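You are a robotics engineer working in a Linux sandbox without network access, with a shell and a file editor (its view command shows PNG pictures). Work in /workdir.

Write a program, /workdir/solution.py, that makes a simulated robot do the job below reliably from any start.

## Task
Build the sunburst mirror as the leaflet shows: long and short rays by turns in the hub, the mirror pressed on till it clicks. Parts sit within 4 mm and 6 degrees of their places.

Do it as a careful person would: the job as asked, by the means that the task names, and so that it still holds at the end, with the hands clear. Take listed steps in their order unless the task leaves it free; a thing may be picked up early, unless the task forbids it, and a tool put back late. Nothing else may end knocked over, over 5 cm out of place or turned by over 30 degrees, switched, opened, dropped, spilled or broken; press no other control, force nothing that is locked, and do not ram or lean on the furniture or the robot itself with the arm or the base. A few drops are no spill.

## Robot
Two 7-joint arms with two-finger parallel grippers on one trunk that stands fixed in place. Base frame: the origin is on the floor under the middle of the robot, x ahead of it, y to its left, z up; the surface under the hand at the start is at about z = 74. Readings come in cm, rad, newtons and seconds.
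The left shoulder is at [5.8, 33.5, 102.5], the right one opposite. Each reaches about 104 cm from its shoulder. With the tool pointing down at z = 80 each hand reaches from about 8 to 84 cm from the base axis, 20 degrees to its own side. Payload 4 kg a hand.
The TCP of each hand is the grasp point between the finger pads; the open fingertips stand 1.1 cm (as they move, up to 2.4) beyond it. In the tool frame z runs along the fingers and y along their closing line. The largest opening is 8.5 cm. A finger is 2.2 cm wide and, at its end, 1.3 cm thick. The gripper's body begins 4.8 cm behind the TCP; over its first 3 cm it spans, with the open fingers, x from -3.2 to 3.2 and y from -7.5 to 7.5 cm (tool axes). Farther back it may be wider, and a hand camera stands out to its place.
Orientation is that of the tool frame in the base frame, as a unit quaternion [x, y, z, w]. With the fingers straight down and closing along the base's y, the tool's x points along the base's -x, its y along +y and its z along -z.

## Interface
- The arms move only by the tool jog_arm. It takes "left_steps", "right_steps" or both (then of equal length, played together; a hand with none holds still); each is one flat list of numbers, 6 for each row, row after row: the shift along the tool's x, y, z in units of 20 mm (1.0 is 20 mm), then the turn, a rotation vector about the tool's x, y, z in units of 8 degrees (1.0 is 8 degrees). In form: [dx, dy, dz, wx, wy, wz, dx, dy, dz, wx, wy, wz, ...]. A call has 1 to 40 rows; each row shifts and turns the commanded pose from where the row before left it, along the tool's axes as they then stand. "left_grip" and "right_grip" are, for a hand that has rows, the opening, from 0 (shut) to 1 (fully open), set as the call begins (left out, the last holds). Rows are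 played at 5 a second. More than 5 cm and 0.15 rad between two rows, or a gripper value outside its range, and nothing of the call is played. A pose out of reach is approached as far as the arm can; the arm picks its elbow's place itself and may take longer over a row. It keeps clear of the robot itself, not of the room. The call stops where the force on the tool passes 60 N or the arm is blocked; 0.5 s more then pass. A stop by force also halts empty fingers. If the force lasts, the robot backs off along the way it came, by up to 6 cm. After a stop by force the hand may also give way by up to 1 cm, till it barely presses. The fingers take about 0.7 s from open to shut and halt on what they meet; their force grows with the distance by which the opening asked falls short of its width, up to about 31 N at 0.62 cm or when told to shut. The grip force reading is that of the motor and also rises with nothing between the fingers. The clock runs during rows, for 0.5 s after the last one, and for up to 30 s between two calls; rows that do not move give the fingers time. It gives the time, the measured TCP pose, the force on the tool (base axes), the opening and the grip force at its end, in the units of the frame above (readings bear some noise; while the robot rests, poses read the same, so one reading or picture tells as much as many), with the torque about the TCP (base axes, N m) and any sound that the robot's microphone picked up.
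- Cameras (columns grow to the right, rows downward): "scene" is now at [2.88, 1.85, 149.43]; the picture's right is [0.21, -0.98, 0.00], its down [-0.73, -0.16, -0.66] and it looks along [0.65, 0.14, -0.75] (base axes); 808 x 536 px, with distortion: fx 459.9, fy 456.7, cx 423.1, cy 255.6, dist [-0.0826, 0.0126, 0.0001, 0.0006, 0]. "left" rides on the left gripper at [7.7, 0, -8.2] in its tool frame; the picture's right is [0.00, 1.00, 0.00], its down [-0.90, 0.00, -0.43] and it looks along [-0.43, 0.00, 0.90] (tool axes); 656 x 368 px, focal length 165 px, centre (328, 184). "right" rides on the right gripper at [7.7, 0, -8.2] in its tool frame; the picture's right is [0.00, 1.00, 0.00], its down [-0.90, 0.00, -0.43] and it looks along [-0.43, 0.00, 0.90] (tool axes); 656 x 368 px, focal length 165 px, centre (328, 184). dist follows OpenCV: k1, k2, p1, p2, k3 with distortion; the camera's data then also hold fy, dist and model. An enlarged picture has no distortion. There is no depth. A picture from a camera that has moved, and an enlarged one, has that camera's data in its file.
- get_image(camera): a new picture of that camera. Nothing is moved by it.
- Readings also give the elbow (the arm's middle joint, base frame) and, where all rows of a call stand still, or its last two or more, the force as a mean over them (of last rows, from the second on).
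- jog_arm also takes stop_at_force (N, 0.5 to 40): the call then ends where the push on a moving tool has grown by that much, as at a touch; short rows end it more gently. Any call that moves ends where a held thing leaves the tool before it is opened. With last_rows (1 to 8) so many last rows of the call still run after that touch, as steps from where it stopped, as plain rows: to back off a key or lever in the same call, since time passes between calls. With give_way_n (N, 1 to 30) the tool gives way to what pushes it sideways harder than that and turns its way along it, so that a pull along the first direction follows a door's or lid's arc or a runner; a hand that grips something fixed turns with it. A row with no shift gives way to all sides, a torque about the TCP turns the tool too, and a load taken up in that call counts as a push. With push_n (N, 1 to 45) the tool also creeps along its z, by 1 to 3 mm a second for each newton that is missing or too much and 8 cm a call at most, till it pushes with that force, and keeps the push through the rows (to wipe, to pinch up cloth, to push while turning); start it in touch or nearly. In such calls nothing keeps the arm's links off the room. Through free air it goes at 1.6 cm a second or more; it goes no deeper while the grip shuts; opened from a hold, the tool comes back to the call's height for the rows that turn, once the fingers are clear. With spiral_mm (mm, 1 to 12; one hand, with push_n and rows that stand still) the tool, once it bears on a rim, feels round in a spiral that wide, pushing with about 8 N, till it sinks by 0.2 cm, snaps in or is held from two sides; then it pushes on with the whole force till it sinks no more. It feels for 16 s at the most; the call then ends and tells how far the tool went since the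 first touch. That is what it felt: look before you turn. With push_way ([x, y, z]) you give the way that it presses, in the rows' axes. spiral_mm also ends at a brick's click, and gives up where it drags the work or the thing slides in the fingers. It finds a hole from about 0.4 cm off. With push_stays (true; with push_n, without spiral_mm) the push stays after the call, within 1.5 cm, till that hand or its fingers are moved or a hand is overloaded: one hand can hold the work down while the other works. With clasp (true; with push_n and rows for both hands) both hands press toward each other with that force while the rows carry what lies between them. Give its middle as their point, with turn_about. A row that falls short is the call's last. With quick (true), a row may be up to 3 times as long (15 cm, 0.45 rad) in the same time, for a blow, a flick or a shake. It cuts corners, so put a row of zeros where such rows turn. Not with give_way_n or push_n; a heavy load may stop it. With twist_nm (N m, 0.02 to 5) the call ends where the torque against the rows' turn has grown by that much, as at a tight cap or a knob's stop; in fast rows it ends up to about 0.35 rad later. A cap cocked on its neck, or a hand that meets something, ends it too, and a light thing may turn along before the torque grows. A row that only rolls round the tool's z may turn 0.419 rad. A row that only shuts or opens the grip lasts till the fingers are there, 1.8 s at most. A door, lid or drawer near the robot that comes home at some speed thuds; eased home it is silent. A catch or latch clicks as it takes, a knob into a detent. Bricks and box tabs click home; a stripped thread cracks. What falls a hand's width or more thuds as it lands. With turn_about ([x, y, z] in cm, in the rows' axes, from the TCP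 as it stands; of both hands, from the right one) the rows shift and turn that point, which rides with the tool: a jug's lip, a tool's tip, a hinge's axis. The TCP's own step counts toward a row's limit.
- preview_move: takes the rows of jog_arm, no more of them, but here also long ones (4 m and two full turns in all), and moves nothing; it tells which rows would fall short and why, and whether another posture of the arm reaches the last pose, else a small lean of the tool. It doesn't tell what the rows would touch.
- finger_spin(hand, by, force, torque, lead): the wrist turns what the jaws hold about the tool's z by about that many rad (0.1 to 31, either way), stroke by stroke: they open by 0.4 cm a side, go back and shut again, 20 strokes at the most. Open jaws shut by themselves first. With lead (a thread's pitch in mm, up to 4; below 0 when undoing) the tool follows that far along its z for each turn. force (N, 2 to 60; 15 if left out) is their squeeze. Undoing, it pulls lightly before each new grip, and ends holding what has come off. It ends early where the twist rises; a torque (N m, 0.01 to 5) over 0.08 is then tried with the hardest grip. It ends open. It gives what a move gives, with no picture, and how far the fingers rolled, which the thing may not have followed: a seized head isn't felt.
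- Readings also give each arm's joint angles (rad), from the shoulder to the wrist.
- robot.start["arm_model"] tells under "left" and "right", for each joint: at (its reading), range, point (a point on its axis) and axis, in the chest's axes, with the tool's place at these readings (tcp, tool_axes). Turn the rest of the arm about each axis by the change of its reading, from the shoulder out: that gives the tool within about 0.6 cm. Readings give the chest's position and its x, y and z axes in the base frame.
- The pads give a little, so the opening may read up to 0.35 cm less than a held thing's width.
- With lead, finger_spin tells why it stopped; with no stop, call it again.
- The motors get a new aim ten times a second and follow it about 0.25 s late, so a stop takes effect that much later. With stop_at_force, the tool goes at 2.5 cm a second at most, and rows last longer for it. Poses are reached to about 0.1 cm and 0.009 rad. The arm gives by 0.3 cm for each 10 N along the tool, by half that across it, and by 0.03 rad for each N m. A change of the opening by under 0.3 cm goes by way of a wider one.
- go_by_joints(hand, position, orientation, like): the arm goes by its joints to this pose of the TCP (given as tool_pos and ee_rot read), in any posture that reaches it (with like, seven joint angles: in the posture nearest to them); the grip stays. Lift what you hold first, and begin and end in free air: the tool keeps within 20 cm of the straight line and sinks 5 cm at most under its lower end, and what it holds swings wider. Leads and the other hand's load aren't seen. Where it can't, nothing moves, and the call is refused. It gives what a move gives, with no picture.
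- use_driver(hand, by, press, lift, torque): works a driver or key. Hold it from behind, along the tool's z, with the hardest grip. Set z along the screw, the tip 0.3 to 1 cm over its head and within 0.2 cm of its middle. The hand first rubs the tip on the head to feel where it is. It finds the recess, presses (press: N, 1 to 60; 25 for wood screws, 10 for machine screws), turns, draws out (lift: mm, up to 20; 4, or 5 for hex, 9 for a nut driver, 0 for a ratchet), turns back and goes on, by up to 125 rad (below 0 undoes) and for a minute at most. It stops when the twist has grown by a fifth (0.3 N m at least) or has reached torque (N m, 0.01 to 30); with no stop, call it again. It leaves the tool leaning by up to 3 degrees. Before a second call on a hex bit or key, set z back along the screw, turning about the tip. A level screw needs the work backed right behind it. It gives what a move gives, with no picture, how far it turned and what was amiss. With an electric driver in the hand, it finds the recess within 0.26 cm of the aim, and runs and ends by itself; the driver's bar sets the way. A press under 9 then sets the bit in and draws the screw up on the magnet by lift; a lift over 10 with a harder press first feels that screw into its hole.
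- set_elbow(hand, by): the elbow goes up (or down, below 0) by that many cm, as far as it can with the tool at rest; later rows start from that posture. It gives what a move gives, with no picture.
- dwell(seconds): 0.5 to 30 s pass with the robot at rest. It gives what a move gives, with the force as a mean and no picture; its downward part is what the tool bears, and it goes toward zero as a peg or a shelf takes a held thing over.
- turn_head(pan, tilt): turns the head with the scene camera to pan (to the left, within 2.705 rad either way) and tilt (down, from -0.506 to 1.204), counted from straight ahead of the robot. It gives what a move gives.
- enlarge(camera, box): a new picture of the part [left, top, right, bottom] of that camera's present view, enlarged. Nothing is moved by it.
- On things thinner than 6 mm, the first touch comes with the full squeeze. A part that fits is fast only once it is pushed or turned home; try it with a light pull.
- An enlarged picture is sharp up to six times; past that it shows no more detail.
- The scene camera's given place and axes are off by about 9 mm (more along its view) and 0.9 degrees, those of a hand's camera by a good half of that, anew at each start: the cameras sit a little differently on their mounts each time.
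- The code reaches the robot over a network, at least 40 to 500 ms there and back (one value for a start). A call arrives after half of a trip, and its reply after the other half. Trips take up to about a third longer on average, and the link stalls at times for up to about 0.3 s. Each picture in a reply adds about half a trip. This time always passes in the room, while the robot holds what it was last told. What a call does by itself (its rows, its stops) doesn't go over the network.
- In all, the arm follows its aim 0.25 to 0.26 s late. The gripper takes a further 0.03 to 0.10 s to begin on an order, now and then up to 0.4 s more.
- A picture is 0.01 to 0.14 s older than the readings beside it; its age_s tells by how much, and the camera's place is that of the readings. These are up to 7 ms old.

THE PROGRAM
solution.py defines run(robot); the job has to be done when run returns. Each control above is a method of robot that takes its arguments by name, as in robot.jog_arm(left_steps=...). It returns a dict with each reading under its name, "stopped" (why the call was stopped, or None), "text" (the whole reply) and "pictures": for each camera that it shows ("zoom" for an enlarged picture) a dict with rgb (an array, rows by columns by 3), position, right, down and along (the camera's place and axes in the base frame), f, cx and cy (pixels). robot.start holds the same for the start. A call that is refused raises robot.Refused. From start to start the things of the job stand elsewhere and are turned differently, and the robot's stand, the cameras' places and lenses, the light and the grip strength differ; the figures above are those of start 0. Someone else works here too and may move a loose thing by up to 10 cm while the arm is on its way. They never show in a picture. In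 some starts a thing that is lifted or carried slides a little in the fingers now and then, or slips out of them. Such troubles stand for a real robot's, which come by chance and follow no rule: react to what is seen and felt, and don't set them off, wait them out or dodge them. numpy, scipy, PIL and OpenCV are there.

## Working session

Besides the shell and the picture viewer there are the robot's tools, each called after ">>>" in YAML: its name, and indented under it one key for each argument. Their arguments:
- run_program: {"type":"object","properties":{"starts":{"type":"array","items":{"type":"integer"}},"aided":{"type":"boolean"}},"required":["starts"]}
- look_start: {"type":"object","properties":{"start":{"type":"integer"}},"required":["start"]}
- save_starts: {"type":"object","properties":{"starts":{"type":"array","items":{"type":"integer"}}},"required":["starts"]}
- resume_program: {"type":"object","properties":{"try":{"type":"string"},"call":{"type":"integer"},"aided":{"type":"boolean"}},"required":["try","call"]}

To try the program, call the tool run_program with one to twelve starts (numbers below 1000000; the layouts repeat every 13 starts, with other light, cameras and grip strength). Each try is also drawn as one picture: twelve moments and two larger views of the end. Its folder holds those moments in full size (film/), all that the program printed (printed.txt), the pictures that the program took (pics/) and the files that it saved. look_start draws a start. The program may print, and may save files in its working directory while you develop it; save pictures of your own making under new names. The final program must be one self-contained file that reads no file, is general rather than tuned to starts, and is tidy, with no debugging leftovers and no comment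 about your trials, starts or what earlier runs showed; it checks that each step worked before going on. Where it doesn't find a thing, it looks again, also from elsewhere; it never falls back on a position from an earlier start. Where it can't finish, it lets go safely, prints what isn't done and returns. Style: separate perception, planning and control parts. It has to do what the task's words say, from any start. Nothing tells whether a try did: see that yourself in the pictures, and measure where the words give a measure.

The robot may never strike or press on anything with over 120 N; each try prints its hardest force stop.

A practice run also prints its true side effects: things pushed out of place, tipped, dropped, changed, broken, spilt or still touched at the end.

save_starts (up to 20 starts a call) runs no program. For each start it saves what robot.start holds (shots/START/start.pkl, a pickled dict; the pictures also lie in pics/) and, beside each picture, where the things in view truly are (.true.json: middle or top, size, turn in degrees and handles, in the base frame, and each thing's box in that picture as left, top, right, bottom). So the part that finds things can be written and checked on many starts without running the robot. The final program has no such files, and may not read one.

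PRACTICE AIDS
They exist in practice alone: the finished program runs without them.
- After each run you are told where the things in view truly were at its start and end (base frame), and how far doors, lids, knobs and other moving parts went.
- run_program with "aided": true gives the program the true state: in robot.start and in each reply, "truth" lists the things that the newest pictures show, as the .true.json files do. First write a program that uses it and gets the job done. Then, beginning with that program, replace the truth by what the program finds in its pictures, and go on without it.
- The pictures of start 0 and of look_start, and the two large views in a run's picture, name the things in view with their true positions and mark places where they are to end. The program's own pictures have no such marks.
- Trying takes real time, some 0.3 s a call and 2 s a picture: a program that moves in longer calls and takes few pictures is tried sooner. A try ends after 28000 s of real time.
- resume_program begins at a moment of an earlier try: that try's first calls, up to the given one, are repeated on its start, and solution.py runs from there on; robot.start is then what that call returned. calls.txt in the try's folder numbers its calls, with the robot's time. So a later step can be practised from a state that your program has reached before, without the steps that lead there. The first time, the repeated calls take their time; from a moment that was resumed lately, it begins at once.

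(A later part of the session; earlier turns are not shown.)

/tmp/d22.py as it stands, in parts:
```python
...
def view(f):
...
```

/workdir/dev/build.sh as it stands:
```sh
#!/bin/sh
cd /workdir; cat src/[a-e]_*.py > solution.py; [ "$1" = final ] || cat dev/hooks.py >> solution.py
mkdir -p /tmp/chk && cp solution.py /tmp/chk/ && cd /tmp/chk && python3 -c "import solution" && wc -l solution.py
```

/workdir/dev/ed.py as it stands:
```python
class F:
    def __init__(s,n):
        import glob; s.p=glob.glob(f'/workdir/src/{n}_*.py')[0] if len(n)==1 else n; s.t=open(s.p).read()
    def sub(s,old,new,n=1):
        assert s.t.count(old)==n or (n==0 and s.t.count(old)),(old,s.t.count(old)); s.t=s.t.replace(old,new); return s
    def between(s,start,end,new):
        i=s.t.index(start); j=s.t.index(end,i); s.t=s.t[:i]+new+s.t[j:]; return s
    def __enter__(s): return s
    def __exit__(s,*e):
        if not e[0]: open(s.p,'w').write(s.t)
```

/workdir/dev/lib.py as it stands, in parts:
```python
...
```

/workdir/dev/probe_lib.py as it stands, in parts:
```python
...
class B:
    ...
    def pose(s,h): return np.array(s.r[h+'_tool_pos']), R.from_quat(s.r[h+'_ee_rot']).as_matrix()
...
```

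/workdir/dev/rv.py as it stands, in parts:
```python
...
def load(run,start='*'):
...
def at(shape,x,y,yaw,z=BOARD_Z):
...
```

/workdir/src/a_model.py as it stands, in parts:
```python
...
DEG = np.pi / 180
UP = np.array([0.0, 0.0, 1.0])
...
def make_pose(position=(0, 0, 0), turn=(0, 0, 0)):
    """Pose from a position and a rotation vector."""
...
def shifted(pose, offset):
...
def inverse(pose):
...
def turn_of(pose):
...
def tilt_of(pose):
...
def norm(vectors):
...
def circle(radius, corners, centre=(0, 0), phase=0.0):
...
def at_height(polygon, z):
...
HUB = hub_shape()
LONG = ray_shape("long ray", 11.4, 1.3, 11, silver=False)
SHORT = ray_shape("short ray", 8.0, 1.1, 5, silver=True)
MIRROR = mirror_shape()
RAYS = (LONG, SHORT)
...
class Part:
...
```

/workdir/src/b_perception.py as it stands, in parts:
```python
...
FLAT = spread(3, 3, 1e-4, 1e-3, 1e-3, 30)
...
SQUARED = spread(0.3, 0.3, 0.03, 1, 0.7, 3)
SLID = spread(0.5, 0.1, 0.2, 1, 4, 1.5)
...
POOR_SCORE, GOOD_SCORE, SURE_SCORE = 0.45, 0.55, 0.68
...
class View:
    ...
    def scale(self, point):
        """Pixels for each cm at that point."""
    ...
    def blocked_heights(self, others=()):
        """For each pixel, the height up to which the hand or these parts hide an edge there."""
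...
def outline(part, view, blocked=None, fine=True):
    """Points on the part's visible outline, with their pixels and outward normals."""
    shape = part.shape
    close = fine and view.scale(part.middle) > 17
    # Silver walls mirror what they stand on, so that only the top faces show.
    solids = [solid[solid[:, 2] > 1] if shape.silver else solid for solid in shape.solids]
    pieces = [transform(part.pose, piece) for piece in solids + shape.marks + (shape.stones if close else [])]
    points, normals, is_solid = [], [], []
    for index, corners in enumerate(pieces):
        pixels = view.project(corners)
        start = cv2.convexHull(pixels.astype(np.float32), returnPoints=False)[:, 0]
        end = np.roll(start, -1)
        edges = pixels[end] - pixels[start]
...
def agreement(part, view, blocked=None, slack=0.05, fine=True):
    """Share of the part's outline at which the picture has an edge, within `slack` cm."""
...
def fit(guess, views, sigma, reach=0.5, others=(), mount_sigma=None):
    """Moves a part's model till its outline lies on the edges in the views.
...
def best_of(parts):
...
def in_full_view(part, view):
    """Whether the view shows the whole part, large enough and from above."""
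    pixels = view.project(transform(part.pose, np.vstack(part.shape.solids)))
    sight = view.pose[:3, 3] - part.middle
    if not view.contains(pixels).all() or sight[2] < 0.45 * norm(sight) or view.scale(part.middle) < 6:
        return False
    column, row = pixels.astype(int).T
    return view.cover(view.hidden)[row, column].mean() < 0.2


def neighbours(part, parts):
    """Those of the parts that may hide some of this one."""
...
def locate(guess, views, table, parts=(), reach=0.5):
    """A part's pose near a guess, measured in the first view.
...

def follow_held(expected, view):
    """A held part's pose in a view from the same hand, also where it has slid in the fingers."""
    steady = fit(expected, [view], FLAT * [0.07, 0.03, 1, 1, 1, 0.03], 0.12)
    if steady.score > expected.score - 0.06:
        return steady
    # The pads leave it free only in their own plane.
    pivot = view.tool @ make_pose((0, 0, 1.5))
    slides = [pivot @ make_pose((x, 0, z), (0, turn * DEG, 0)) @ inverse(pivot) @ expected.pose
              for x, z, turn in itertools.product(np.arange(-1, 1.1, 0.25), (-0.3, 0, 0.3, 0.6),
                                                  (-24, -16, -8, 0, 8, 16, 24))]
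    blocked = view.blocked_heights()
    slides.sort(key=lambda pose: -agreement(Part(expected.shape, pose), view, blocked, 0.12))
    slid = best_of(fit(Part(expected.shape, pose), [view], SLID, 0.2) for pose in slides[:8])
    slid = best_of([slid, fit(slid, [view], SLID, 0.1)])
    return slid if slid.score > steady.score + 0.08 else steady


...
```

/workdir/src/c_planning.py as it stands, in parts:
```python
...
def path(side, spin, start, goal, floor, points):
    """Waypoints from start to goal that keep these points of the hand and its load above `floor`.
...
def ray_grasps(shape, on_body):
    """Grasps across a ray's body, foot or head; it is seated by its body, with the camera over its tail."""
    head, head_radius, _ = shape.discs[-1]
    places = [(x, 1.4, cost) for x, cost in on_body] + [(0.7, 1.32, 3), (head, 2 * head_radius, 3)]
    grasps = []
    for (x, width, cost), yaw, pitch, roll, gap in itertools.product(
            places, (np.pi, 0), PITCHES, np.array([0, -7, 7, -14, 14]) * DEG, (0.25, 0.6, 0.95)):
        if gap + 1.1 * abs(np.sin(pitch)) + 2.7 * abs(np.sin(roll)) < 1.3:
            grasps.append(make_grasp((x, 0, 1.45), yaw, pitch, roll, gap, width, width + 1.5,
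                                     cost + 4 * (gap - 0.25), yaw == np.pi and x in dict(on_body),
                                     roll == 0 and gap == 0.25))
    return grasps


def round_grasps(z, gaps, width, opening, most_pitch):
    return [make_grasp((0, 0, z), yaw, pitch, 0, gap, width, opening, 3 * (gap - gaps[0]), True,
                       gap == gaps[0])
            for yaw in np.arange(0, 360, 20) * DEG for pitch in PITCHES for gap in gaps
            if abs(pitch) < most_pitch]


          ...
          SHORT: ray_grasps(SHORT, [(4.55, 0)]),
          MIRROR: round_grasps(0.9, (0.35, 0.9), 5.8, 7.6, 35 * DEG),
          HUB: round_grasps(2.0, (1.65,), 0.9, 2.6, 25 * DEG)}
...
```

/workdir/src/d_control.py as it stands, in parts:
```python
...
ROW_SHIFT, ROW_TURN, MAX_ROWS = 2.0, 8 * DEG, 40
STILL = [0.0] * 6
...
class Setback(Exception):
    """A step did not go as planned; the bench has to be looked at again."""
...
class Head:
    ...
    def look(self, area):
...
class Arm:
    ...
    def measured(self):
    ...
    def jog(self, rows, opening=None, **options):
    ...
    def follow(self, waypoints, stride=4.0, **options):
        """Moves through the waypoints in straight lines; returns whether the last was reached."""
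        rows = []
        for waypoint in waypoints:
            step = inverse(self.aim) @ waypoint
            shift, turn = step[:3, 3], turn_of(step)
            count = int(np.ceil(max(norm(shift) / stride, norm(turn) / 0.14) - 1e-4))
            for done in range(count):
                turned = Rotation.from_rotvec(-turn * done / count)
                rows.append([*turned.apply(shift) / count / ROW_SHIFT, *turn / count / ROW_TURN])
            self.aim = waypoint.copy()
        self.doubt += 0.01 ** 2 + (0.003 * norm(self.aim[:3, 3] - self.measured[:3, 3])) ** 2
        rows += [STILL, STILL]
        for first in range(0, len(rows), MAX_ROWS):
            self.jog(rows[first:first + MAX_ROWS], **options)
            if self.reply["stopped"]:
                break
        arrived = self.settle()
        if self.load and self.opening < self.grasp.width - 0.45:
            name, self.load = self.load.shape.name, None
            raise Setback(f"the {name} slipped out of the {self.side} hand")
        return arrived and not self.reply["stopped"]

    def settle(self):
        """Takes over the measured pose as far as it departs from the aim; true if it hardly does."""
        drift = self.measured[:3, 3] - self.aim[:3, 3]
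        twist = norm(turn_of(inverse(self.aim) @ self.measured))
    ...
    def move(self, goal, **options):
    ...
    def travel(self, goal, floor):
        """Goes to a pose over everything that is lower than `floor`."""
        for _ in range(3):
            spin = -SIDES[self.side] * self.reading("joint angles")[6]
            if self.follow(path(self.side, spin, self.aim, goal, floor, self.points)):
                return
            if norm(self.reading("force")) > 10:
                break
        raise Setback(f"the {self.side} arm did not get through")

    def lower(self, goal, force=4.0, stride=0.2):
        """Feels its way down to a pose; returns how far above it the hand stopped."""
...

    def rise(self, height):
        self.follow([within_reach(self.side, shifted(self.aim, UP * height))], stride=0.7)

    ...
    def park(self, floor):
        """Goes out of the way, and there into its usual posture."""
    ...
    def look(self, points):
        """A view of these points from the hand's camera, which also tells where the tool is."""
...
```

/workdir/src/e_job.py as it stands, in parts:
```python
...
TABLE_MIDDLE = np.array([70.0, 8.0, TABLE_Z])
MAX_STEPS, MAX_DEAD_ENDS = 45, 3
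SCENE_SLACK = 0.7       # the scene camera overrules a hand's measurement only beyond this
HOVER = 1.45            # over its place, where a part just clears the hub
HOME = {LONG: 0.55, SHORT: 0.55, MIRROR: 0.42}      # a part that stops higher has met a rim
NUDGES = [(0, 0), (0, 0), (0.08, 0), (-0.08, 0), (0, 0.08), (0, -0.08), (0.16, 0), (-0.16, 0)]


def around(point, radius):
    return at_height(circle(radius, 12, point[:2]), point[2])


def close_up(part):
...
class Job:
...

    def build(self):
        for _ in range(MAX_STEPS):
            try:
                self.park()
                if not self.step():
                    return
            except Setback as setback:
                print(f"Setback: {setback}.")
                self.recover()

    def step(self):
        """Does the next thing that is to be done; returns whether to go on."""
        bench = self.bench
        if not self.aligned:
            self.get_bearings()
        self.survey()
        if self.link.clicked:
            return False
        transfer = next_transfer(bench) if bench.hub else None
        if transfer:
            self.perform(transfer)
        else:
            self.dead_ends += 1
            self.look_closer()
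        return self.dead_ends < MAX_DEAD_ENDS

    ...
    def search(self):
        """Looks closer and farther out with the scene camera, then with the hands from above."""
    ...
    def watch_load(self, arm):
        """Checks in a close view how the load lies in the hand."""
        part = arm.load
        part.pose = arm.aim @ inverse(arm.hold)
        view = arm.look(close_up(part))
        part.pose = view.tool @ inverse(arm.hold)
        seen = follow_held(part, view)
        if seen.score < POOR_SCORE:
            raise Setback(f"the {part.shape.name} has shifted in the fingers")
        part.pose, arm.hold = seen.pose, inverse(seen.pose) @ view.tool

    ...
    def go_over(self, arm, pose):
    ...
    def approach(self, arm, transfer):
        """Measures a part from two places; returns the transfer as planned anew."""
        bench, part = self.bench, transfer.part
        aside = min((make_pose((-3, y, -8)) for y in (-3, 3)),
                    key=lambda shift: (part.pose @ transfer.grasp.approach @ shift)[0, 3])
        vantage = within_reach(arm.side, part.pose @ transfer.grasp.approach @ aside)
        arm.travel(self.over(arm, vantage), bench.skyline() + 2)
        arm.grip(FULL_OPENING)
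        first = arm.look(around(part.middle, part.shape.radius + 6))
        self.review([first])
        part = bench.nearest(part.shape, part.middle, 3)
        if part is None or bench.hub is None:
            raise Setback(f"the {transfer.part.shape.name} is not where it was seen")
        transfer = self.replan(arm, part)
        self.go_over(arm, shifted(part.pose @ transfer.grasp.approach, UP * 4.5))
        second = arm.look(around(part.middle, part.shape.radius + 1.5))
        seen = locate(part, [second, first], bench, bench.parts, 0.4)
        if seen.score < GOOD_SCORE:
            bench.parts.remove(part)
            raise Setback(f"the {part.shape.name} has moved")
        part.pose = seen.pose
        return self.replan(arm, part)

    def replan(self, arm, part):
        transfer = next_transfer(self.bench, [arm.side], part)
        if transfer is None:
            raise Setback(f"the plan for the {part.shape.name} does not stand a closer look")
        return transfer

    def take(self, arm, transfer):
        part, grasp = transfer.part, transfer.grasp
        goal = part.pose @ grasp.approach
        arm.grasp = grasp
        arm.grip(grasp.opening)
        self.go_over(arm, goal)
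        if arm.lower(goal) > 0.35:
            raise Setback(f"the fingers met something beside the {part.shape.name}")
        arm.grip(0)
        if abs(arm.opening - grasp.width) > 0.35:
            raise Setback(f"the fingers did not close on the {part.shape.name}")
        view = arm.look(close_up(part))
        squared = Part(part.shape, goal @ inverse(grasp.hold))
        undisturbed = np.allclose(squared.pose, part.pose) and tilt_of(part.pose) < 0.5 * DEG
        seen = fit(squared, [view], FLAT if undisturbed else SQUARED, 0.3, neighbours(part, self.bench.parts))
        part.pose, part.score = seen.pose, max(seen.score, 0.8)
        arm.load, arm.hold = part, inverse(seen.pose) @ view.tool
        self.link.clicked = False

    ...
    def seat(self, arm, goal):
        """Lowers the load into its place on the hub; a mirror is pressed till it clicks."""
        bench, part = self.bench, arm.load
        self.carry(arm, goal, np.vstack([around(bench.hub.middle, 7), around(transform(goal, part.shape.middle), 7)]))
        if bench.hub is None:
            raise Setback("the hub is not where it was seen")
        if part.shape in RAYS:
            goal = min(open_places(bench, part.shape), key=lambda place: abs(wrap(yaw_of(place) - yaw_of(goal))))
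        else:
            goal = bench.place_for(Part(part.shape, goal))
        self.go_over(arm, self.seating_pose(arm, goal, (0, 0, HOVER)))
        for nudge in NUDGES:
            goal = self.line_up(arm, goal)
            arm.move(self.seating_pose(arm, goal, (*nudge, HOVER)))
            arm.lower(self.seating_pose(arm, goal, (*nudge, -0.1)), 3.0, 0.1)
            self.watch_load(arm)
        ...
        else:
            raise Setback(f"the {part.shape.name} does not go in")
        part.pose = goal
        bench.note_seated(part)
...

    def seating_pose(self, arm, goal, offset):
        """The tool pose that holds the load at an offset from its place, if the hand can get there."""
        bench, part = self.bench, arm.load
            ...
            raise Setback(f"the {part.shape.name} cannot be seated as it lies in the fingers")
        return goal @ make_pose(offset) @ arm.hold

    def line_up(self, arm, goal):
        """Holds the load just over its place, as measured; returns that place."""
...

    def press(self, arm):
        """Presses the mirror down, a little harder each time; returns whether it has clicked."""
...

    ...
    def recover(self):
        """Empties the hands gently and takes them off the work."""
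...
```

```bash
cd /workdir && cat dev/hooks.py && cat dev/rv.py && cat dev/t_plan2.py && ls; ls dev
```

```text
# ---------------- development logger ----------------
import pickle as _pk, time as _tm, functools as _ft, traceback as _tb
np.set_printoptions(precision=2,suppress=True,linewidth=200)
_LOG=open('log.txt','w'); _T=[0.0]; _VIEWS=[]; _JOB=[None]
def _log(*a): print(f'{_T[0]:6.1f}',*a,file=_LOG,flush=True)
def _d(p): return f"{p.shape.name[:5]} {p.middle} {Rotation.from_matrix(p.pose[:3,:3]).as_euler('ZYX',degrees=True).round(0)} {p.score:.2f}"
def _hook(owner,name,after=None,before=None):
    f=owner[name] if isinstance(owner,dict) else getattr(owner,name)
    @_ft.wraps(f)
    def g(*a,**k):
        if before: before(*a,**k)
        r=f(*a,**k)
        if after: after(r,*a,**k)
        return r
    owner.__setitem__(name,g) if isinstance(owner,dict) else setattr(owner,name,g)
def _call(r,s,name,**o):
    _T[0]=r.get('time_s',_T[0])
    ex=[l[:130] for l in r['text'].split('\n') if (name=='jog_arm' or l.startswith('heard')) and not l.startswith(('left','right','chest','head','time')) and 'changed by as much' not in l]
    side='left' if 'left_steps' in o else 'right'
    if ex or name=='jog_arm' and norm(r[side+'_force'])>5 and 'stop_at_force' not in o or name=='go_by_joints': _log('   !',name,side,ex,r.get(side+'_force'))
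_hook(Link,'call',_call)
def _settle(s):
    d=s.measured[:3,3]-s.aim[:3,3]; t=norm(turn_of(inverse(s.aim)@s.measured))
    if (norm(d)>0.3 or t>0.025) and not s.reply['stopped']: _log('   drift',s.side,d,round(t,3),'at',s.aim[:3,3],np.array(posture(s.side,s.aim)),s.reading('joint angles'))
_hook(Arm,'settle',before=_settle)
_hook(Arm,'grip',lambda r,s,o:o==0 and _log('  shut',s.opening))
_hook(Arm,'lower',lambda r,s,goal,*a,**k:_log(f'  lower {r:.2f}',a,'stop' if s.reply['stopped'] else ''))
_vi=View.__init__; _VF=open('views.pks','wb'); _PEND=[]
def _flush():
    for v,pic,mount in _PEND: _pk.dump(dict(pic={**pic,'rgb':cv2.imencode('.png',pic['rgb'])[1]},mount=mount,tool=v.tool,hidden=v.hidden,cast=v.cast),_VF)
    _PEND.clear(); _VF.flush()
def _vinit(s,pic,mount,cast=0.):
    _flush(); _vi(s,pic,mount,cast); s.cast=cast; s.n=len(_VIEWS); _VIEWS.append(0); _PEND.append((s,pic,mount))
View.__init__=_vinit
def _tr(t): return None if t is None else f"{t.side} {_d(t.part)} -> {'seat' if t.seat else 'aside'} {transform(t.goal,t.part.shape.middle)} {yaw_of(t.goal)/DEG:.0f} cost {t.cost:.1f} grasp {t.grasp.approach[:3,3]} x{t.grasp.approach[:3,0]} roll {t.grasp.approach[2,1]:.2f}"
_hook(Job,'perform',before=lambda s,t:_log('PLAN v%d'%len(_VIEWS),_tr(t)))
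_hook(Job,'approach',lambda r,s,a,t:_log(' then',_tr(r) if r is None or r.grasp is not t.grasp or r.seat!=t.seat else 'same '+_d(r.part)))
_hook(Job,'take',lambda r,s,a,t:_log('  took v%d'%(len(_VIEWS)-1),a.opening,_d(t.part),'off',(inverse(t.grasp.hold)@a.hold)[:3,3]))
def _fh(r,e,v):
    E=inverse(e.pose)@r.pose; big=norm(r.middle-e.middle)>0.1 or norm(turn_of(E))>2*DEG
    _log(f"  held v{v.n} {r.score:.2f}",('SLID ' if big else '')+f'{E[:3,3]} {turn_of(E)/DEG}')
_hook(globals(),'follow_held',_fh)
_hook(Job,'measure_place',lambda r,s,a:_log('  hover',(inverse(r)@a.load.pose)[:3,3],'hub',s.bench.hub.middle[:2],f'{yaw_of(s.bench.hub.pose)/DEG:.1f}'))
def _wl(r,s,a,*p):
    if s.bench.hub and __import__('sys')._getframe(2).f_code.co_name=='seat': E=inverse(s.bench.place_for(a.load))@a.load.pose; _log('  bottom',E[:3,3],turn_of(E)/DEG)
_hook(Job,'watch_load',_wl)
_hook(Job,'inspect',lambda r,s,a,pt:_log(' inspect v%d'%(len(_VIEWS)-1),s.bench.hub and [f"{p.shape.name[0].upper() if p.seated else p.shape.name[0]} {s.bench.misfit(p)[0]:.2f} {s.bench.misfit(p)[1]/DEG:.0f} {p.score:.2f}" for p in s.bench.parts if p.shape is not HUB and s.bench.misfit(p)[0]<2]))
_hook(globals(),'calibrate_hand',lambda r,vs,ss:_log('CAL',_d(r),vs[0].mount[:3,3],turn_of(vs[0].mount)/DEG))
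_hook(globals(),'calibrate_scene',lambda r,v,s,p:_log('SCENE',len(s),len(p),r is not None and (r[:3,3],turn_of(r)/DEG)))
_rv=review
def review(parts,views,*a,**k):
    old={p:p.middle for p in parts}; _rv(parts,views,*a,**k)
    ch=[('-'+_d(p)) for p in old if p not in parts]+[('+'+_d(p)) for p in parts if p not in old]+[f'~{_d(p)} by {p.middle-old[p]}' for p in parts if p in old and norm(p.middle-old[p])>0.45]
    if ch and (old or _JOB[0].aligned): _log('  review',[v.n for v in views],'; '.join(ch))
_hook(Job,'look_closer',before=lambda s:_log('DEADEND',[_d(p) for p in s.bench.loose()]))
_hook(Job,'search',before=lambda s:_log('SEARCH',{k.name:n for k,n in s.bench.missing.items()}))
_hook(Job,'recover',before=lambda s:_log('SETBACK',_tb.format_exc().strip().split('\n')[-1][-100:]))
_hook(Job,'__init__',lambda r,s,robot:_JOB.__setitem__(0,s))
_run=run
def run(robot):
    if 'scene' not in robot.start.get('pictures',{}) or 'left' not in robot.start['pictures']:
        robot.start['pictures']={c:robot.get_image(camera=c)['pictures'][c] for c in ('left','right','scene')}
    t0=_tm.process_time()
    try: _run(robot)
    finally:
        _log('END cpu',round(_tm.process_time()-t0),'views',len(_VIEWS),'MB',__import__('resource').getrusage(0).ru_maxrss//1000)
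        _flush()
# helpers to replay the views of a run
import sys,pickle,glob,re
sys.path.insert(0,'/workdir/dev')
from lib import *
np.set_printoptions(precision=2,suppress=True,linewidth=200)
def load(run,start='*'):
    d=glob.glob(f'/workdir/runs/{run:03d}_start{start}')[0]
    if glob.glob(d+'/views.pkl'): raw=pickle.load(open(d+'/views.pkl','rb'))
    else:
        raw=[]; h=open(d+'/views.pks','rb')
        try:
            while 1: raw.append(pickle.load(h))
        except EOFError: pass
    def get(n):
        r=raw[n]; pic=dict(r['pic']); pic['rgb']=cv2.imdecode(pic['rgb'],1)
        v=View(pic,r['mount'],r.get('cast',0.)); v.tool=r['tool']; v.hidden=r['hidden']; v.rgb=pic['rgb']; v.n=n
        return v
    return get
def d(p): return f"{p.shape.name[:5]} {p.middle} {Rotation.from_matrix(p.pose[:3,:3]).as_euler('ZYX',degrees=True).round(1)} {p.score:.2f}"
def at(shape,x,y,yaw,z=BOARD_Z):
    return Part(shape,level_pose(x,y,z+shape.middle[2],yaw*DEG)@make_pose(-shape.middle))
def draw(v,parts,name,box=None,k=None):
    img=v.rgb[:,:,::-1].copy()
    if box is None: box=(0,0,*v.size)
    x0,y0,x1,y1=[int(b) for b in box]; x0=max(x0,0);y0=max(y0,0)
    img=img[y0:y1,x0:x1]; k=k or max(1,min(4,int(1100/img.shape[1])))
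    img=cv2.resize(img,None,fx=k,fy=k,interpolation=cv2.INTER_CUBIC)
    for p,c in zip(parts,[(0,255,0),(0,0,255),(255,0,255),(255,255,0)]*5):
        for q in outline(p,v,v.blocked_heights())[1]: cv2.circle(img,tuple(((q-[x0,y0])*k).round().astype(int).tolist()),1,c,-1)
    if name: cv2.imwrite(name,img)
    return img
def boxof(v,p,m=25):
    px=v.project(np.vstack(p.pieces())); return (*(px.min(0)-m),*(px.max(0)+m))
import sys
__name__='x'
exec(open('/workdir/dev/t_plan.py').read())
def perturb(B,rng):
    for _ in range(100):
        c=B.loose()+([B.hub] if not B.seated() else [])
        p=c[rng.integers(len(c))]; a=rng.uniform(0,6.28); r=rng.uniform(4,10)
        q=place(B,p.shape,p.middle+[r*np.cos(a),r*np.sin(a),0],yaw_of(p.pose)+rng.uniform(-.4,.4))
        if spacing(q.footprint(),footprints(o for o in B.parts if o is not p))>0.1 and q.footprint()[:,0].min()>50 and B.behind(q.footprint()[:,:3]).max()<3:
            p.pose=q.pose; return f'[{p.shape.name[0]}>{p.middle[:2].round()}]'
    return ''
def sim2(seed):
    rng=np.random.default_rng(seed); B=layout(seed%13); out=[]; when=rng.integers(0,7,3)
    for n in range(30):
        for k in when:
            if k==n and B.loose(): out.append(perturb(B,rng))
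        t=next_transfer(B)
        if t is None: break
        out.append(f"{t.side[0]}{t.part.shape.name[0].upper()}{'' if t.seat else '*'}{t.cost:.0f}")
        B.move(t.part,t.goal)
        if t.seat: B.note_seated(t.part)
    return B,('OK  ' if next_kind(B) is None else 'FAIL')+' '+' '.join(out)
if len(sys.argv)>2:
    for seed in range(int(sys.argv[1]),int(sys.argv[2])): print(seed,sim2(seed)[1],flush=True)
__pycache__
dev
pics
runs
shots
solution.py
src
start0
build.sh
ed.py
hooks.py
lg.sh
lib.py
mont.py
probe.sh
probe10.py
probe11.py
probe7.py
probe8.py
probe9.py
probe_lib.py
rv.py
shapefit.py
sv.py
t_blob.py
t_col.py
t_fine.py
t_held.py
t_layouts.py
t_path.py
t_ph.py
t_plan.py
t_plan2.py
t_short.py
t_show.py
t_survey.py
t_survey2.py
util.py
```

```bash
cd /workdir && cp -r src /tmp/src_bak_020 && cat > /tmp/e1.py <<'EOF'
import sys; sys.path.insert(0,'/workdir/dev')
from ed import F
with F('d') as f:
    f.sub('''        rows = []
        for waypoint in waypoints:
            step = inverse(self.aim) @ waypoint
''','''        rows, start = [], self.aim
        for waypoint in waypoints:
            step = inverse(self.aim) @ waypoint
''')
    f.sub('''        self.doubt += 0.01 ** 2 + (0.003 * norm(self.aim[:3, 3] - self.measured[:3, 3])) ** 2
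''','''        way = inverse(start) @ self.aim
        self.doubt += 0.01 ** 2 + (0.003 * norm(way[:3, 3]) + 0.08 * norm(turn_of(way))) ** 2
''')
    f.sub('''    def rise(self, height):
''','''    def feel_round(self, radius):
        """Bears lightly down while circling twice, so that a load on a rim drops into its hole."""
        loop = np.vstack([circle(radius, 8)] * 2) * np.minimum(np.arange(16) / 3, 1)[:, None]
        steps = np.diff(at_height(np.vstack([loop, (0, 0)]), 0), axis=0) @ self.aim[:3, :3]
        self.jog([[*step / ROW_SHIFT, 0, 0, 0] for step in steps] + [STILL] * 2,
                 push_n=3, push_way=(-self.aim[2, :3]).tolist())
        self.aim, self.doubt = self.measured, 1.0
        self.check_load()

    def rise(self, height):
''')
    f.sub('''        arrived = self.settle()
        if self.load and self.opening < self.grasp.width - 0.45:
            name, self.load = self.load.shape.name, None
            raise Setback(f"the {name} slipped out of the {self.side} hand")
        return arrived and not self.reply["stopped"]
''','''        arrived = self.settle()
        self.check_load()
        return arrived and not self.reply["stopped"]

    def check_load(self):
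        if self.load and self.opening < self.grasp.width - 0.45:
            name, self.load = self.load.shape.name, None
            raise Setback(f"the {name} slipped out of the {self.side} hand")
''')
with F('e') as f:
    f.sub('''MAX_STEPS, MAX_DEAD_ENDS = 45, 3
''','''MAX_STEPS, MAX_SETBACKS_IN_A_ROW, MAX_DEAD_ENDS = 50, 12, 3
''')
    f.between('NUDGES = [','\n\n\ndef around','FEELING_RADII = (0.12, 0.25)')
    f.between('''    def build(self):''','''    def step(self):''','''    def build(self):
        setbacks = 0
        for _ in range(MAX_STEPS):
            try:
                self.park()
                if not self.step():
                    return
                setbacks = 0
            except Setback as setback:
                print(f"Setback: {setback}.")
                self.recover()
                setbacks += 1
                if setbacks == MAX_SETBACKS_IN_A_ROW:
                    return

''')
    f.sub('''        seen = follow_held(part, view)
''','''        seen = follow_held(part, view, neighbours(part, self.bench.parts))
''')
    f.between('''        transfer = self.replan(arm, part)
        self.go_over(arm, shifted(''','''    def replan(''','''        transfer = self.replan(arm, part)
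        for _ in range(2):
            self.go_over(arm, shifted(part.pose @ transfer.grasp.approach, UP * 4.5))
            second = arm.look(around(part.middle, part.shape.radius + 1.5))
            seen = locate(part, [second, first], bench, bench.parts, 0.4)
            if seen.score < GOOD_SCORE:
                bench.parts.remove(part)
                raise Setback(f"the {part.shape.name} has moved")
            part.pose = seen.pose
            transfer = self.replan(arm, part)
            if norm(turn_of(inverse(arm.aim) @ part.pose @ transfer.grasp.approach)) < 0.5:
                break
        return transfer

''')
    f.between('''        squared = Part(part.shape, goal @ inverse(grasp.hold))''','''        arm.load, arm.hold = part, inverse(seen.pose) @ view.tool
        self.link''','''        squared = goal @ inverse(grasp.hold)
        undisturbed = np.allclose(squared, part.pose) and tilt_of(part.pose) < 0.5 * DEG
        pushed = shifted(squared, (view.tool - goal)[:3, 3] * [1, 1, 0])
        seen = best_of(fit(Part(part.shape, pose), [view], FLAT if undisturbed else SQUARED, 0.3,
                           neighbours(part, self.bench.parts)) for pose in (squared, pushed))
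        part.pose, part.score = seen.pose, max(seen.score, 0.8)
''')
    f.between('''        for nudge in NUDGES:''','''        else:
            raise Setback(f"the {part.shape.name} does not go in")''','''        for _ in range(3):
            goal = self.line_up(arm, goal)
            if self.insert(arm, goal) and (part.shape in RAYS or self.press(arm)):
                break
            arm.rise(0.5)
''')
    f.sub('''    def press(self, arm):''','''    def insert(self, arm, goal):
        """Lowers the load, feeling round where it meets a rim; returns whether it has gone in."""
        part = arm.load

        def is_home():
            self.watch_load(arm)
            return (part.ends - Part(part.shape, goal).ends)[:, 2].max() < HOME[part.shape]

        arm.move(self.seating_pose(arm, goal, HOVER))
        arm.lower(self.seating_pose(arm, goal, -0.1), 3.0, 0.1)
        for radius in FEELING_RADII:
            if is_home():
                return True
            arm.feel_round(radius)
        return is_home()

    def press(self, arm):''')
    f.sub('(0, 0, HOVER)','HOVER',2)
    f.sub('''    def seating_pose(self, arm, goal, offset):
        """The tool pose that holds the load at an offset from its place, if the hand can get there."""''','''    def seating_pose(self, arm, goal, height):
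        """The tool pose that holds the load at a height over its place, if the hand can get there."""''')
    f.sub('return goal @ make_pose(offset) @ arm.hold','return shifted(goal @ arm.hold, height * UP)')
with F('b') as f:
    f.sub('''    close = fine and view.scale(part.middle) > 17
''','''    sight = view.pose[:3, 3] - part.middle
    close = fine and view.scale(part.middle) > 17 and sight @ part.pose[:3, 2] > 0.25 * norm(sight)
''')
    f.sub('def follow_held(expected, view):','def follow_held(expected, view, others=()):')
    f.sub('FLAT * [0.07, 0.03, 1, 1, 1, 0.03], 0.12)','FLAT * [0.07, 0.03, 1, 1, 1, 0.03], 0.12, others)')
with F('c') as f:
    f.sub('''        if gap + 1.1 * abs(np.sin(pitch)) + 2.7 * abs(np.sin(roll)) < 1.3:
''','''        lift = gap + 2.7 * abs(np.sin(roll))
        if lift < 1.0 and lift + 1.1 * abs(np.sin(pitch)) < 1.3:
''')
    f.sub('cost + 4 * (gap - 0.25)','cost + 8 * (gap - 0.25)')
    f.sub('3 * (gap - gaps[0])','10 * (gap - gaps[0])')
    f.sub('(0.35, 0.9), 5.8','(0.45, 0.75), 5.8')
EOF
python3 /tmp/e1.py && sed -i 's/^def _fh(r,e,v):/def _fh(r,e,v,*o):/' dev/hooks.py && cat dev/t_held.py; grep -h -c SLID runs/016*/log.txt; grep -B1 -A2 SLID runs/016*/log.txt | cut -c1-170 | head -90
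```

```text
exec(open('/workdir/dev/lib.py').read())
S=pickle.load(open('runs/007_start0/shots.pkl','rb'))
def V(i,M):
    v=View(S[i]['pic'],M); v.tool=v.given@inverse(CAMERA_IN_TOOL); v.hidden=[transform(v.tool,p) for p in hand_pieces(S[i]['r'][S[i]['hand']+'_gripper_width'])]; return v
Mr=make_pose([0.56,0.44,-1.14],[-0.0091,-0.0026,-0.0022]); Ml=make_pose([-0.129,0.205,1.528],[-0.002,-0.006,-0.009])
print(V(20,Mr).tool, S[20]['r']['right_tool_pos'],Rotation.from_quat(S[20]['r']['right_ee_rot']).as_matrix())
ims=[]
for shape,M,c,yaw,lying,held in ((SHORT,Mr,(56.08,2.65),-82.1,23,(24,25,26,27)),(LONG,Ml,(64.97,32.91),105.2,9,(10,11,12,13))):
    ray=Part(shape,level_pose(*c,74.8,yaw*DEG)@make_pose((-shape.radius,0,0)))
    v=V(lying,M); ray=fit(ray,[v],FLAT,0.2); print(desc(ray)); H=inverse(v.tool)@ray.pose
    for i in held:
        v=V(i,M); g=Part(shape,v.tool@H)
        for sig in (spread(.3,.1,.05,1,1,1),HELD):
            f=fit(g,[v],sig,0.15); E=inverse(g.pose)@f.pose; print(i,E[:3,3],turn_of(E)/DEG,round(f.score,2),end=' | ')
        print()
    for i in (lying-2,held[0],held[2]):
        v=V(i,M); im=overlay(S[i]['pic'],v,[Part(shape,v.tool@H) if i>lying else ray],1); im[v.cover(v.hidden)>0,0]+=60; ims.append(im)
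Image.fromarray(np.vstack([np.hstack(ims[:3]),np.hstack(ims[3:])])).save('pics/m.png')
1
2
0
3
3
1
1
3
3
3
4
0
runs/016_start13/log.txt- 210.3   took v33 1.39 long  [53.53 27.18 75.39] [117.   5.  -9.] 0.90 off [-0.04  0.01  0.02]
runs/016_start13/log.txt: 215.2   held v34 0.89 SLID [-0.04 -0.01 -0.22] [0.32 1.96 0.08]
runs/016_start13/log.txt- 223.1   held v36 0.87 [-0.  0.  0.] [-0.    0.   -0.01]
runs/016_start13/log.txt- 223.1   hover [ 0.05 -0.04  1.45] hub [66.3  11.94] 27.3
--
runs/016_start14/log.txt- 235.2   lower -0.01 (3.0, 0.1) stop
runs/016_start14/log.txt: 235.2   held v38 0.86 SLID [-0.12 -0.04  0.24] [-0.56  0.5  -0.03]
runs/016_start14/log.txt- 235.2   bottom [-0.17 -0.06  0.23] [-0.38  0.54 -0.04]
runs/016_start14/log.txt- 250.2  inspect v39 ['L 0.11 0 0.87', 'L 0.08 1 0.85']
--
runs/016_start14/log.txt- 276.6   took v44 1.39 long  [73.12 34.18 75.5 ] [92. -0.  0.] 0.83 off [ 0.07 -0.   -0.13]
runs/016_start14/log.txt: 282.4   held v45 0.88 SLID [-0.12  0.04  0.07] [-0.33  1.83 -0.45]
runs/016_start14/log.txt- 291.4   held v47 0.85 [ 0.   -0.01  0.  ] [-0.    0.    0.02]
runs/016_start14/log.txt- 291.4   hover [0.07 0.08 1.49] hub [65.66 16.02] 14.6
--
runs/016_start16/log.txt- 258.6   took v39 1.39 long  [65.68 36.67 75.5 ] [76. -0. -0.] 0.85 off [0.02 0.02 0.08]
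runs/016_start16/log.txt: 263.6   held v40 0.88 SLID [-0.1   0.04  0.05] [ 0.17  2.1  -0.43]
runs/016_start16/log.txt- 273.6   held v42 0.89 [-0.   -0.01  0.  ] [0.   0.   0.15]
runs/016_start16/log.txt- 273.6   hover [-0.04 -0.01  1.43] hub [65.7   6.98] 5.7
--
runs/016_start16/log.txt- 317.5   took v50 1.42 long  [53.19 28.92 75.3 ] [-113.    4.   10.] 0.90 off [-0.11 -0.03  0.02]
runs/016_start16/log.txt: 326.7   held v51 0.92 SLID [ 0.1   0.01 -0.25] [ 0.38  1.5  -0.22]
runs/016_start16/log.txt- 334.9   held v53 0.89 [-0.01  0.01  0.  ] [ 0.   -0.   -0.06]
runs/016_start16/log.txt- 334.9   hover [-0.12  0.04  1.46] hub [65.65  7.02] 5.7
--
runs/016_start16/log.txt- 514.5    drift left [ 0.05 -0.33 -0.05] 0.005 at [60.28 11.23 81.24] [53.93  0.66 -0.4 ] [0.117, 0.826, -0.407, 1.506, 0.37, 0.696, 0.037]
runs/016_start16/log.txt: 514.5   held v84 0.74 SLID [-0.22 -0.01  1.1 ] [-0.01  8.91  0.1 ]
runs/016_start16/log.txt- 522.3   held v86 0.73 [-0.02  0.02  0.  ] [ 0.   -0.   -0.12]
runs/016_start16/log.txt- 522.3   hover [ 0.13 -0.08  1.49] hub [65.65  6.97] 5.8
--
runs/016_start17/log.txt- 565.1    drift right [ 0.2  -0.11 -0.24] 0.008 at [55.1  -1.09 80.88] [59.74  0.99  1.09] [0.349, 0.941, -0.445, 1.257, 0.41, 1.037, 0.817]
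runs/016_start17/log.txt: 565.1   held v107 0.50 SLID [1.07 0.05 2.34] [-1.77 25.48 -0.38]
runs/016_start17/log.txt- 574.0   lower 1.78 () stop
runs/016_start17/log.txt: 576.0   held v109 0.59 SLID [-0.22  0.06  1.33] [-1.44 15.9  -0.71]
runs/016_start17/log.txt- 585.1   lower 2.06 () stop
runs/016_start17/log.txt: 593.5   held v111 0.53 SLID [-0.11 -0.01 -0.  ] [-0.   -0.   -0.23]
runs/016_start17/log.txt- 604.5   lower 2.05 () stop
runs/016_start17/log.txt- 606.2   held v113 0.53 [-0.07 -0.01 -0.  ] [-0.    0.   -0.15]
--
runs/016_start18/log.txt- 969.3   took v196 5.75 mirro [ 77.18 -16.6   75.3 ] [ 9. -2. 10.] 0.90 off [-0.01 -0.04  0.1 ]
runs/016_start18/log.txt: 981.7   held v197 0.89 SLID [ 0.17  0.03 -0.04] [-0.2  -2.56 -0.01]
runs/016_start18/log.txt- 987.1   held v199 0.90 [ 0. -0.  0.] [-0.    0.   -0.02]
runs/016_start18/log.txt- 987.1   hover [0.08 0.   1.42] hub [66.31 15.15] 1.4
--
runs/016_start19/log.txt- 442.1   held v78 0.74 [ 0.05  0.   -0.  ] [-0.  -0.   0.2]
runs/016_start19/log.txt: 446.4   held v80 0.75 SLID [-0.16 -0.01  0.12] [ 0.02 -0.31  0.06]
runs/016_start19/log.txt- 446.4   hover [-0.12  0.05  1.52] hub [64.86 11.24] 0.0
runs/016_start19/log.txt- 453.9   lower 1.03 (3.0, 0.1) stop
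--
runs/016_start20/log.txt- 159.6    drift left [-0.26 -0.16  0.09] 0.006 at [59.35 14.75 80.72] [57.48  0.93 -0.24] [0.154, 0.866, -0.328, 1.377, 0.305, 0.949, 0.037]
runs/016_start20/log.txt: 159.6   held v23 0.92 SLID [-0.1  -0.05  0.02] [0.16 1.99 0.55]
runs/016_start20/log.txt- 168.2   held v25 0.89 [-0.    0.01  0.  ] [ 0.   0.  -0.1]
runs/016_start20/log.txt- 168.2   hover [ 0.03 -0.15  1.41] hub [66.13 10.22] 11.0
--
runs/016_start20/log.txt- 214.0   took v33 1.41 long  [67.06 36.86 75.5 ] [82. -0.  0.] 0.87 off [0.1  0.04 0.04]
runs/016_start20/log.txt: 220.3   held v34 0.90 SLID [-0.12  0.01  0.09] [0.38 2.77 0.09]
runs/016_start20/log.txt- 229.9   held v36 0.90 [ 0.01 -0.01 -0.  ] [-0.   0.   0.1]
runs/016_start20/log.txt- 229.9   hover [ 0.02 -0.03  1.45] hub [66.12 10.26] 10.9
--
runs/016_start20/log.txt- 653.6   took v113 5.78 mirro [ 63.56 -19.68  75.6 ] [-2. -0.  0.] 0.92 off [-0.01  0.02 -0.03]
runs/016_start20/log.txt: 657.3   held v114 0.92 SLID [-0.05 -0.02 -0.29] [-0.32  1.93 -0.01]
runs/016_start20/log.txt- 664.0   held v116 0.92 [ 0.01  0.   -0.  ] [ 0. -0. -0.]
runs/016_start20/log.txt- 664.0   hover [-0.07 -0.09  1.37] hub [66.05 10.32] 10.8
--
runs/016_start21/log.txt- 330.2   took v64 1.39 long  [82.41 54.29 74.75] [127.   0.  -7.] 0.80 off [ 0.19 -0.03  0.17]
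runs/016_start21/log.txt: 336.7   held v65 0.91 SLID [-0.24 -0.08  1.55] [-0.72  7.94  0.51]
runs/016_start21/log.txt- 347.4   lower 0.14 () stop
runs/016_start21/log.txt- 354.9 PLAN v69 left long  [66.44 47.31 75.5 ] [-120.    0.    0.] 0.93 -> seat [73.04 27.48 75.5 ] -23 cost 0.4 grasp [5.9  0.   2.85] x[-0.98  
--
runs/016_start21/log.txt- 488.2   took v96 1.37 short [62.45  7.85 75.5 ] [-6. -0.  0.] 0.80 off [ 0.1  -0.02 -0.09]
runs/016_start21/log.txt: 491.3   held v97 0.79 SLID [-0.01 -0.03 -0.32] [-0.09 -0.88  0.47]
runs/016_start21/log.txt- 498.2   held v99 0.77 [-0.01 -0.    0.  ] [ 0.   -0.   -0.03]
runs/016_start21/log.txt- 498.2   hover [0.05 0.02 1.53] hub [66.03 30.45] 21.7
--
runs/016_start21/log.txt- 549.0   took v110 1.37 short [71.37  4.61 75.5 ] [135.  -0.   0.] 0.80 off [ 0.11 -0.04 -0.23]
runs/016_start21/log.txt: 552.9   held v111 0.79 SLID [-0.08  0.01  0.21] [ 0.    0.3  -0.51]
runs/016_start21/log.txt- 559.2   held v113 0.77 [-0.  0.  0.] [0.   0.   0.07]
runs/016_start21/log.txt- 559.2   hover [0.04 0.01 1.56] hub [66.08 30.46] 21.8
--
runs/016_start22/log.txt- 308.1   took v55 1.46 long  [94.35 27.64 74.78] [-31.  -1.   4.] 0.80 off [ 0.01 -0.13  0.12]
runs/016_start22/log.txt: 311.8   held v56 0.71 SLID [ 0.15 -0.13  0.  ] [0.   0.   1.47]
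runs/016_start22/log.txt: 320.8   held v58 0.79 SLID [-0.37  0.02  0.27] [0.51 2.23 0.11]
runs/016_start22/log.txt- 320.8   hover [-0.26 -0.03  1.59] hub [63.69  9.17] 4.7
runs/016_start22/log.txt- 329.6   lower 1.25 (3.0, 0.1) stop
--
runs/016_start22/log.txt- 379.2   lower 0.45 (3.0, 0.1) stop
runs/016_start22/log.txt: 379.2   held v81 0.83 SLID [-2.04 -0.07  2.32] [ 0.51 26.16  0.85]
runs/016_start22/log.txt- 379.2   bottom [-2.14 -0.02  2.73] [ 0.41 26.05  0.75]
runs/016_start22/log.txt- 385.0 SETBACK <run_path>.Setback: the long ray does not go in
--
```

```bash
cd /workdir && cat > /tmp/e2.py <<'EOF'
import sys; sys.path.insert(0,'/workdir/dev')
from ed import F
with F('b') as f:
    f.between('''    blocked = view.blocked_heights()
    slides.sort''','''\n\ndef best_mount''','''    blocked = view.blocked_heights(others)
    slides.sort(key=lambda pose: -agreement(Part(expected.shape, pose), view, blocked, 0.12))
    slid = best_of(fit(Part(expected.shape, pose), [view], SLID, 0.2, others) for pose in slides[:8])
    slid = best_of([slid, fit(slid, [view], SLID, 0.1, others)])
    # The farther it would have slid, the plainer the picture has to show it.
    return slid if slid.score > steady.score + 0.06 + 0.05 * norm(slid.ends - steady.ends).max() else steady
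''')
EOF
python3 /tmp/e2.py; dev/build.sh; cat dev/lib.py | head -20; ls runs/016*/views.* runs/015*/views.* runs/019*/ runs/020*/ | head -50
```

```text
1946 solution.py
import sys,glob; sys.path.insert(0,'/workdir/dev')
from util import loadpic; from mont import mont
import pickle,json,time
from PIL import Image
for f in sorted(glob.glob('/workdir/src/[a-e]_*.py')): exec(compile(open(f).read(),f,'exec'))
np.set_printoptions(precision=2,suppress=True,linewidth=200)
NAMES={HUB:'sunburst hub',LONG:'long ray',SHORT:'short ray',MIRROR:'round mirror'}
def overlay(pic,view,parts,k=2):
    im=cv2.resize(pic['rgb'],None,fx=k,fy=k,interpolation=cv2.INTER_CUBIC)
    for p in parts:
        for u,v in outline(p,view,view.blocked_heights())[1]: cv2.circle(im,(int(u*k),int(v*k)),0 if k<2 else 1,(0,255,0),-1)
    return im
def desc(p): return f"{p.shape.name} {p.middle} ypr {Rotation.from_matrix(p.pose[:3,:3]).as_euler('ZYX',degrees=True).round(1)} s={p.score:.2f}"
runs/015_start10/views.pkl
runs/015_start11/views.pkl
runs/015_start12/views.pkl
runs/015_start7/views.pkl
runs/015_start8/views.pkl
runs/015_start9/views.pkl
runs/016_start14/views.pkl
runs/016_start16/views.pkl
runs/016_start17/views.pkl
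runs/016_start18/views.pkl
runs/016_start19/views.pkl
runs/016_start20/views.pkl
runs/016_start21/views.pkl
runs/016_start23/views.pkl

runs/019_start23/:
calls.txt
film
film.png
pics
printed.txt
solution.py

runs/020_start22/:
calls.txt
film
film.png
pics
printed.txt
solution.py
```

```bash
cd /workdir && cat > dev/t_held2.py <<'EOF'
from rv import *
SH={'long':LONG,'short':SHORT,'mirro':MIRROR}
num=lambda s:np.array([float(x) for x in s.split()])
def go(run,start):
    V=load(run,start); part=None; hub=None
    L=open(glob.glob(f'/workdir/runs/{run:03d}_start{start}')[0]+'/log.txt').read().split('\n')
    n=0
    for l in L:
        m=re.search(r'hub \[(.*?)\] (\S+)',l)
        if m and 'hover' in l: hub=at(HUB,*num(m[1]),float(m[2]))
        m=re.search(r'took v(\d+) \S+ (\w+) +\[(.*?)\] \[(.*?)\] (\S+)',l)
        if m and m[2] in SH:
            v=V(int(m[1])); s=SH[m[2]]
            pose=make_pose(num(m[3]),Rotation.from_euler('ZYX',num(m[4]),degrees=True).as_rotvec())@make_pose(-s.middle)
            part=fit(Part(s,pose),[v],FLAT,0.15); t0=part.score; part.score=max(part.score,0.8); hold=inverse(part.pose)@v.tool
            if t0<0.7: print(run,start,'take score',round(t0,2),l[:100])
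        m=re.search(r'held v(\d+) (\S+) (SLID)?',l)
        if m and part:
            v=V(int(m[1])); part.pose=v.tool@inverse(hold); r=follow_held(part,v,neighbours(part,[hub] if hub else [])); n+=1
            E=inverse(part.pose)@r.pose; big=norm(r.ends-part.ends).max()
            if big>0.3 or r.score<0.62: print(run,start,part.shape.name[:5],f'v{v.n} {r.score:.2f}',E[:3,3],turn_of(E)/DEG,'| old',l[l.index('held')+5:][:60])
            hold=inverse(r.pose)@v.tool
    print(run,start,n,'views',flush=True)
for a in sys.argv[1:]: go(*map(int,a.split(':')))
EOF
cd dev; (python3 t_held2.py 16:14 16:16 16:17 16:18 > /tmp/h1.txt 2>&1 &) ; python3 t_held2.py 16:19 16:20 16:21 16:23 > /tmp/h2.txt 2>&1; sleep 5; cat /tmp/h1.txt /tmp/h2.txt | cut -c1-190
```

```text
16 14 long  v45 0.88 [-0.12  0.04  0.06] [-0.28  1.78 -0.44] | old v45 0.88 SLID [-0.12  0.04  0.07] [-0.33  1.83 -0.45]
16 14 take score 0.65  411.9   took v72 1.41 short [61.16 -8.3  75.5 ] [146.  -0.   0.] 0.80 off [ 0.07  0.01 -0.08]
16 14 take score 0.6  524.4   took v94 1.38 short [53.02 -1.5  74.7 ] [99. -0.  0.] 0.80 off [ 0.02 -0.   -0.1 ]
16 14 31 views
16 16 long  v40 0.88 [-0.09  0.04  0.05] [ 0.18  2.09 -0.42] | old v40 0.88 SLID [-0.1   0.04  0.05] [ 0.17  2.1  -0.43]
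16 16 long  v51 0.92 [ 0.09  0.02 -0.25] [ 0.65  1.51 -0.21] | old v51 0.92 SLID [ 0.1   0.01 -0.25] [ 0.38  1.5  -0.22]
16 16 take score 0.49  509.8   took v83 1.4 short [ 54.07 -10.63  74.73] [-140.    1.    7.] 0.80 off [-0.01  0.01 -0.05]
16 16 short v84 0.74 [-0.22 -0.02  1.11] [-0.    8.78  0.06] | old v84 0.74 SLID [-0.22 -0.01  1.1 ] [-0.01  8.91  0.1 ]
16 16 31 views
16 17 take score 0.7  480.3   took v85 1.39 short [54.26 -7.02 75.5 ] [89. -0.  0.] 0.80 off [ 0.14  0.   -0.05]
16 17 take score 0.32  555.3   took v105 1.42 short [ 65.65 -20.07  75.5 ] [-122.    0.   -0.] 0.80 off [-0.19 -0.2  -0.11
16 17 short v106 0.39 [-0.   -0.02  0.  ] [-0.   -0.    0.08] | old v106 0.40 [-0.01  0.02  0.  ] [-0.   -0.   -0.59]
16 17 short v107 0.39 [ 0.02 -0.05  0.  ] [ 0.   -0.    0.23] | old v107 0.50 SLID [1.07 0.05 2.34] [-1.77 25.48 -0.38]
16 17 short v109 0.78 [ 0.78 -0.28 -1.28] [-0.21 -6.53  2.92] | old v109 0.59 SLID [-0.22  0.06  1.33] [-1.44 15.9  -0.71]
16 17 53 views
16 18 take score 0.63  834.6   took v171 1.47 short [71.49  0.3  75.52] [-114.   -0.    7.] 0.80 off [-0.06 -0.07  0.12]
16 18 33 views
16 19 take score 0.64  378.5   took v66 1.42 short [56.75 -9.31 75.5 ] [-133.   -0.   -0.] 0.80 off [ 0.07  0.02 -0.08]
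16 19 30 views
16 20 long  v23 0.92 [-0.09 -0.05  0.02] [0.17 1.99 0.55] | old v23 0.92 SLID [-0.1  -0.05  0.02] [0.16 1.99 0.55]
16 20 long  v34 0.90 [-0.12  0.01  0.09] [0.38 2.77 0.09] | old v34 0.90 SLID [-0.12  0.01  0.09] [0.38 2.77 0.09]
16 20 take score 0.69  476.1   took v80 1.39 short [ 52.89 -16.33  75.5 ] [-97.  -0.  -0.] 0.80 off [-0.17  0.03 -0.19]
16 20 mirro v114 0.91 [-0.03 -0.01 -0.27] [-0.24  1.59  0.26] | old v114 0.92 SLID [-0.05 -0.02 -0.29] [-0.32  1.93 -0.01]
16 20 29 views
16 21 take score 0.59  330.2   took v64 1.39 long  [82.41 54.29 74.75] [127.   0.  -7.] 0.80 off [ 0.19 -0.03  0.17]
16 21 long  v65 0.91 [-0.25 -0.07  1.57] [-0.65  8.13  0.52] | old v65 0.91 SLID [-0.24 -0.08  1.55] [-0.72  7.94  0.51]
16 21 take score 0.67  434.9   took v85 1.39 short [58.91  0.38 75.5 ] [-87.  -0.  -0.] 0.80 off [-0.06 -0.01  0.01]
16 21 short v97 0.79 [-0.01 -0.03 -0.31] [-0.1  -0.86  0.47] | old v97 0.79 SLID [-0.01 -0.03 -0.32] [-0.09 -0.88  0.47]
16 21 take score 0.69  549.0   took v110 1.37 short [71.37  4.61 75.5 ] [135.  -0.   0.] 0.80 off [ 0.11 -0.04 -0.23]
16 21 42 views
16 23 long  v52 0.90 [-0.2   0.    0.27] [-0.04  0.67  0.14] | old v52 0.83 SLID [-0.19  0.02  0.26] [0.41 0.58 0.13]
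16 23 take score 0.7  378.4   took v69 1.4 short [53.99 -9.68 75.27] [119.   7.  -7.] 0.80 off [ 0.24 -0.   -0.04]
16 23 take score 0.65  436.0   took v80 1.39 short [ 68.43 -14.32  75.5 ] [-95.  -0.  -0.] 0.80 off [-0.09  0.02 -0.12]
16 23 take score 0.65  533.3   took v109 1.49 short [ 73.35 -16.05  75.52] [-89.  -0.   6.] 0.80 off [ 0.05 -0.1  -0.02]
16 23 78 views
```

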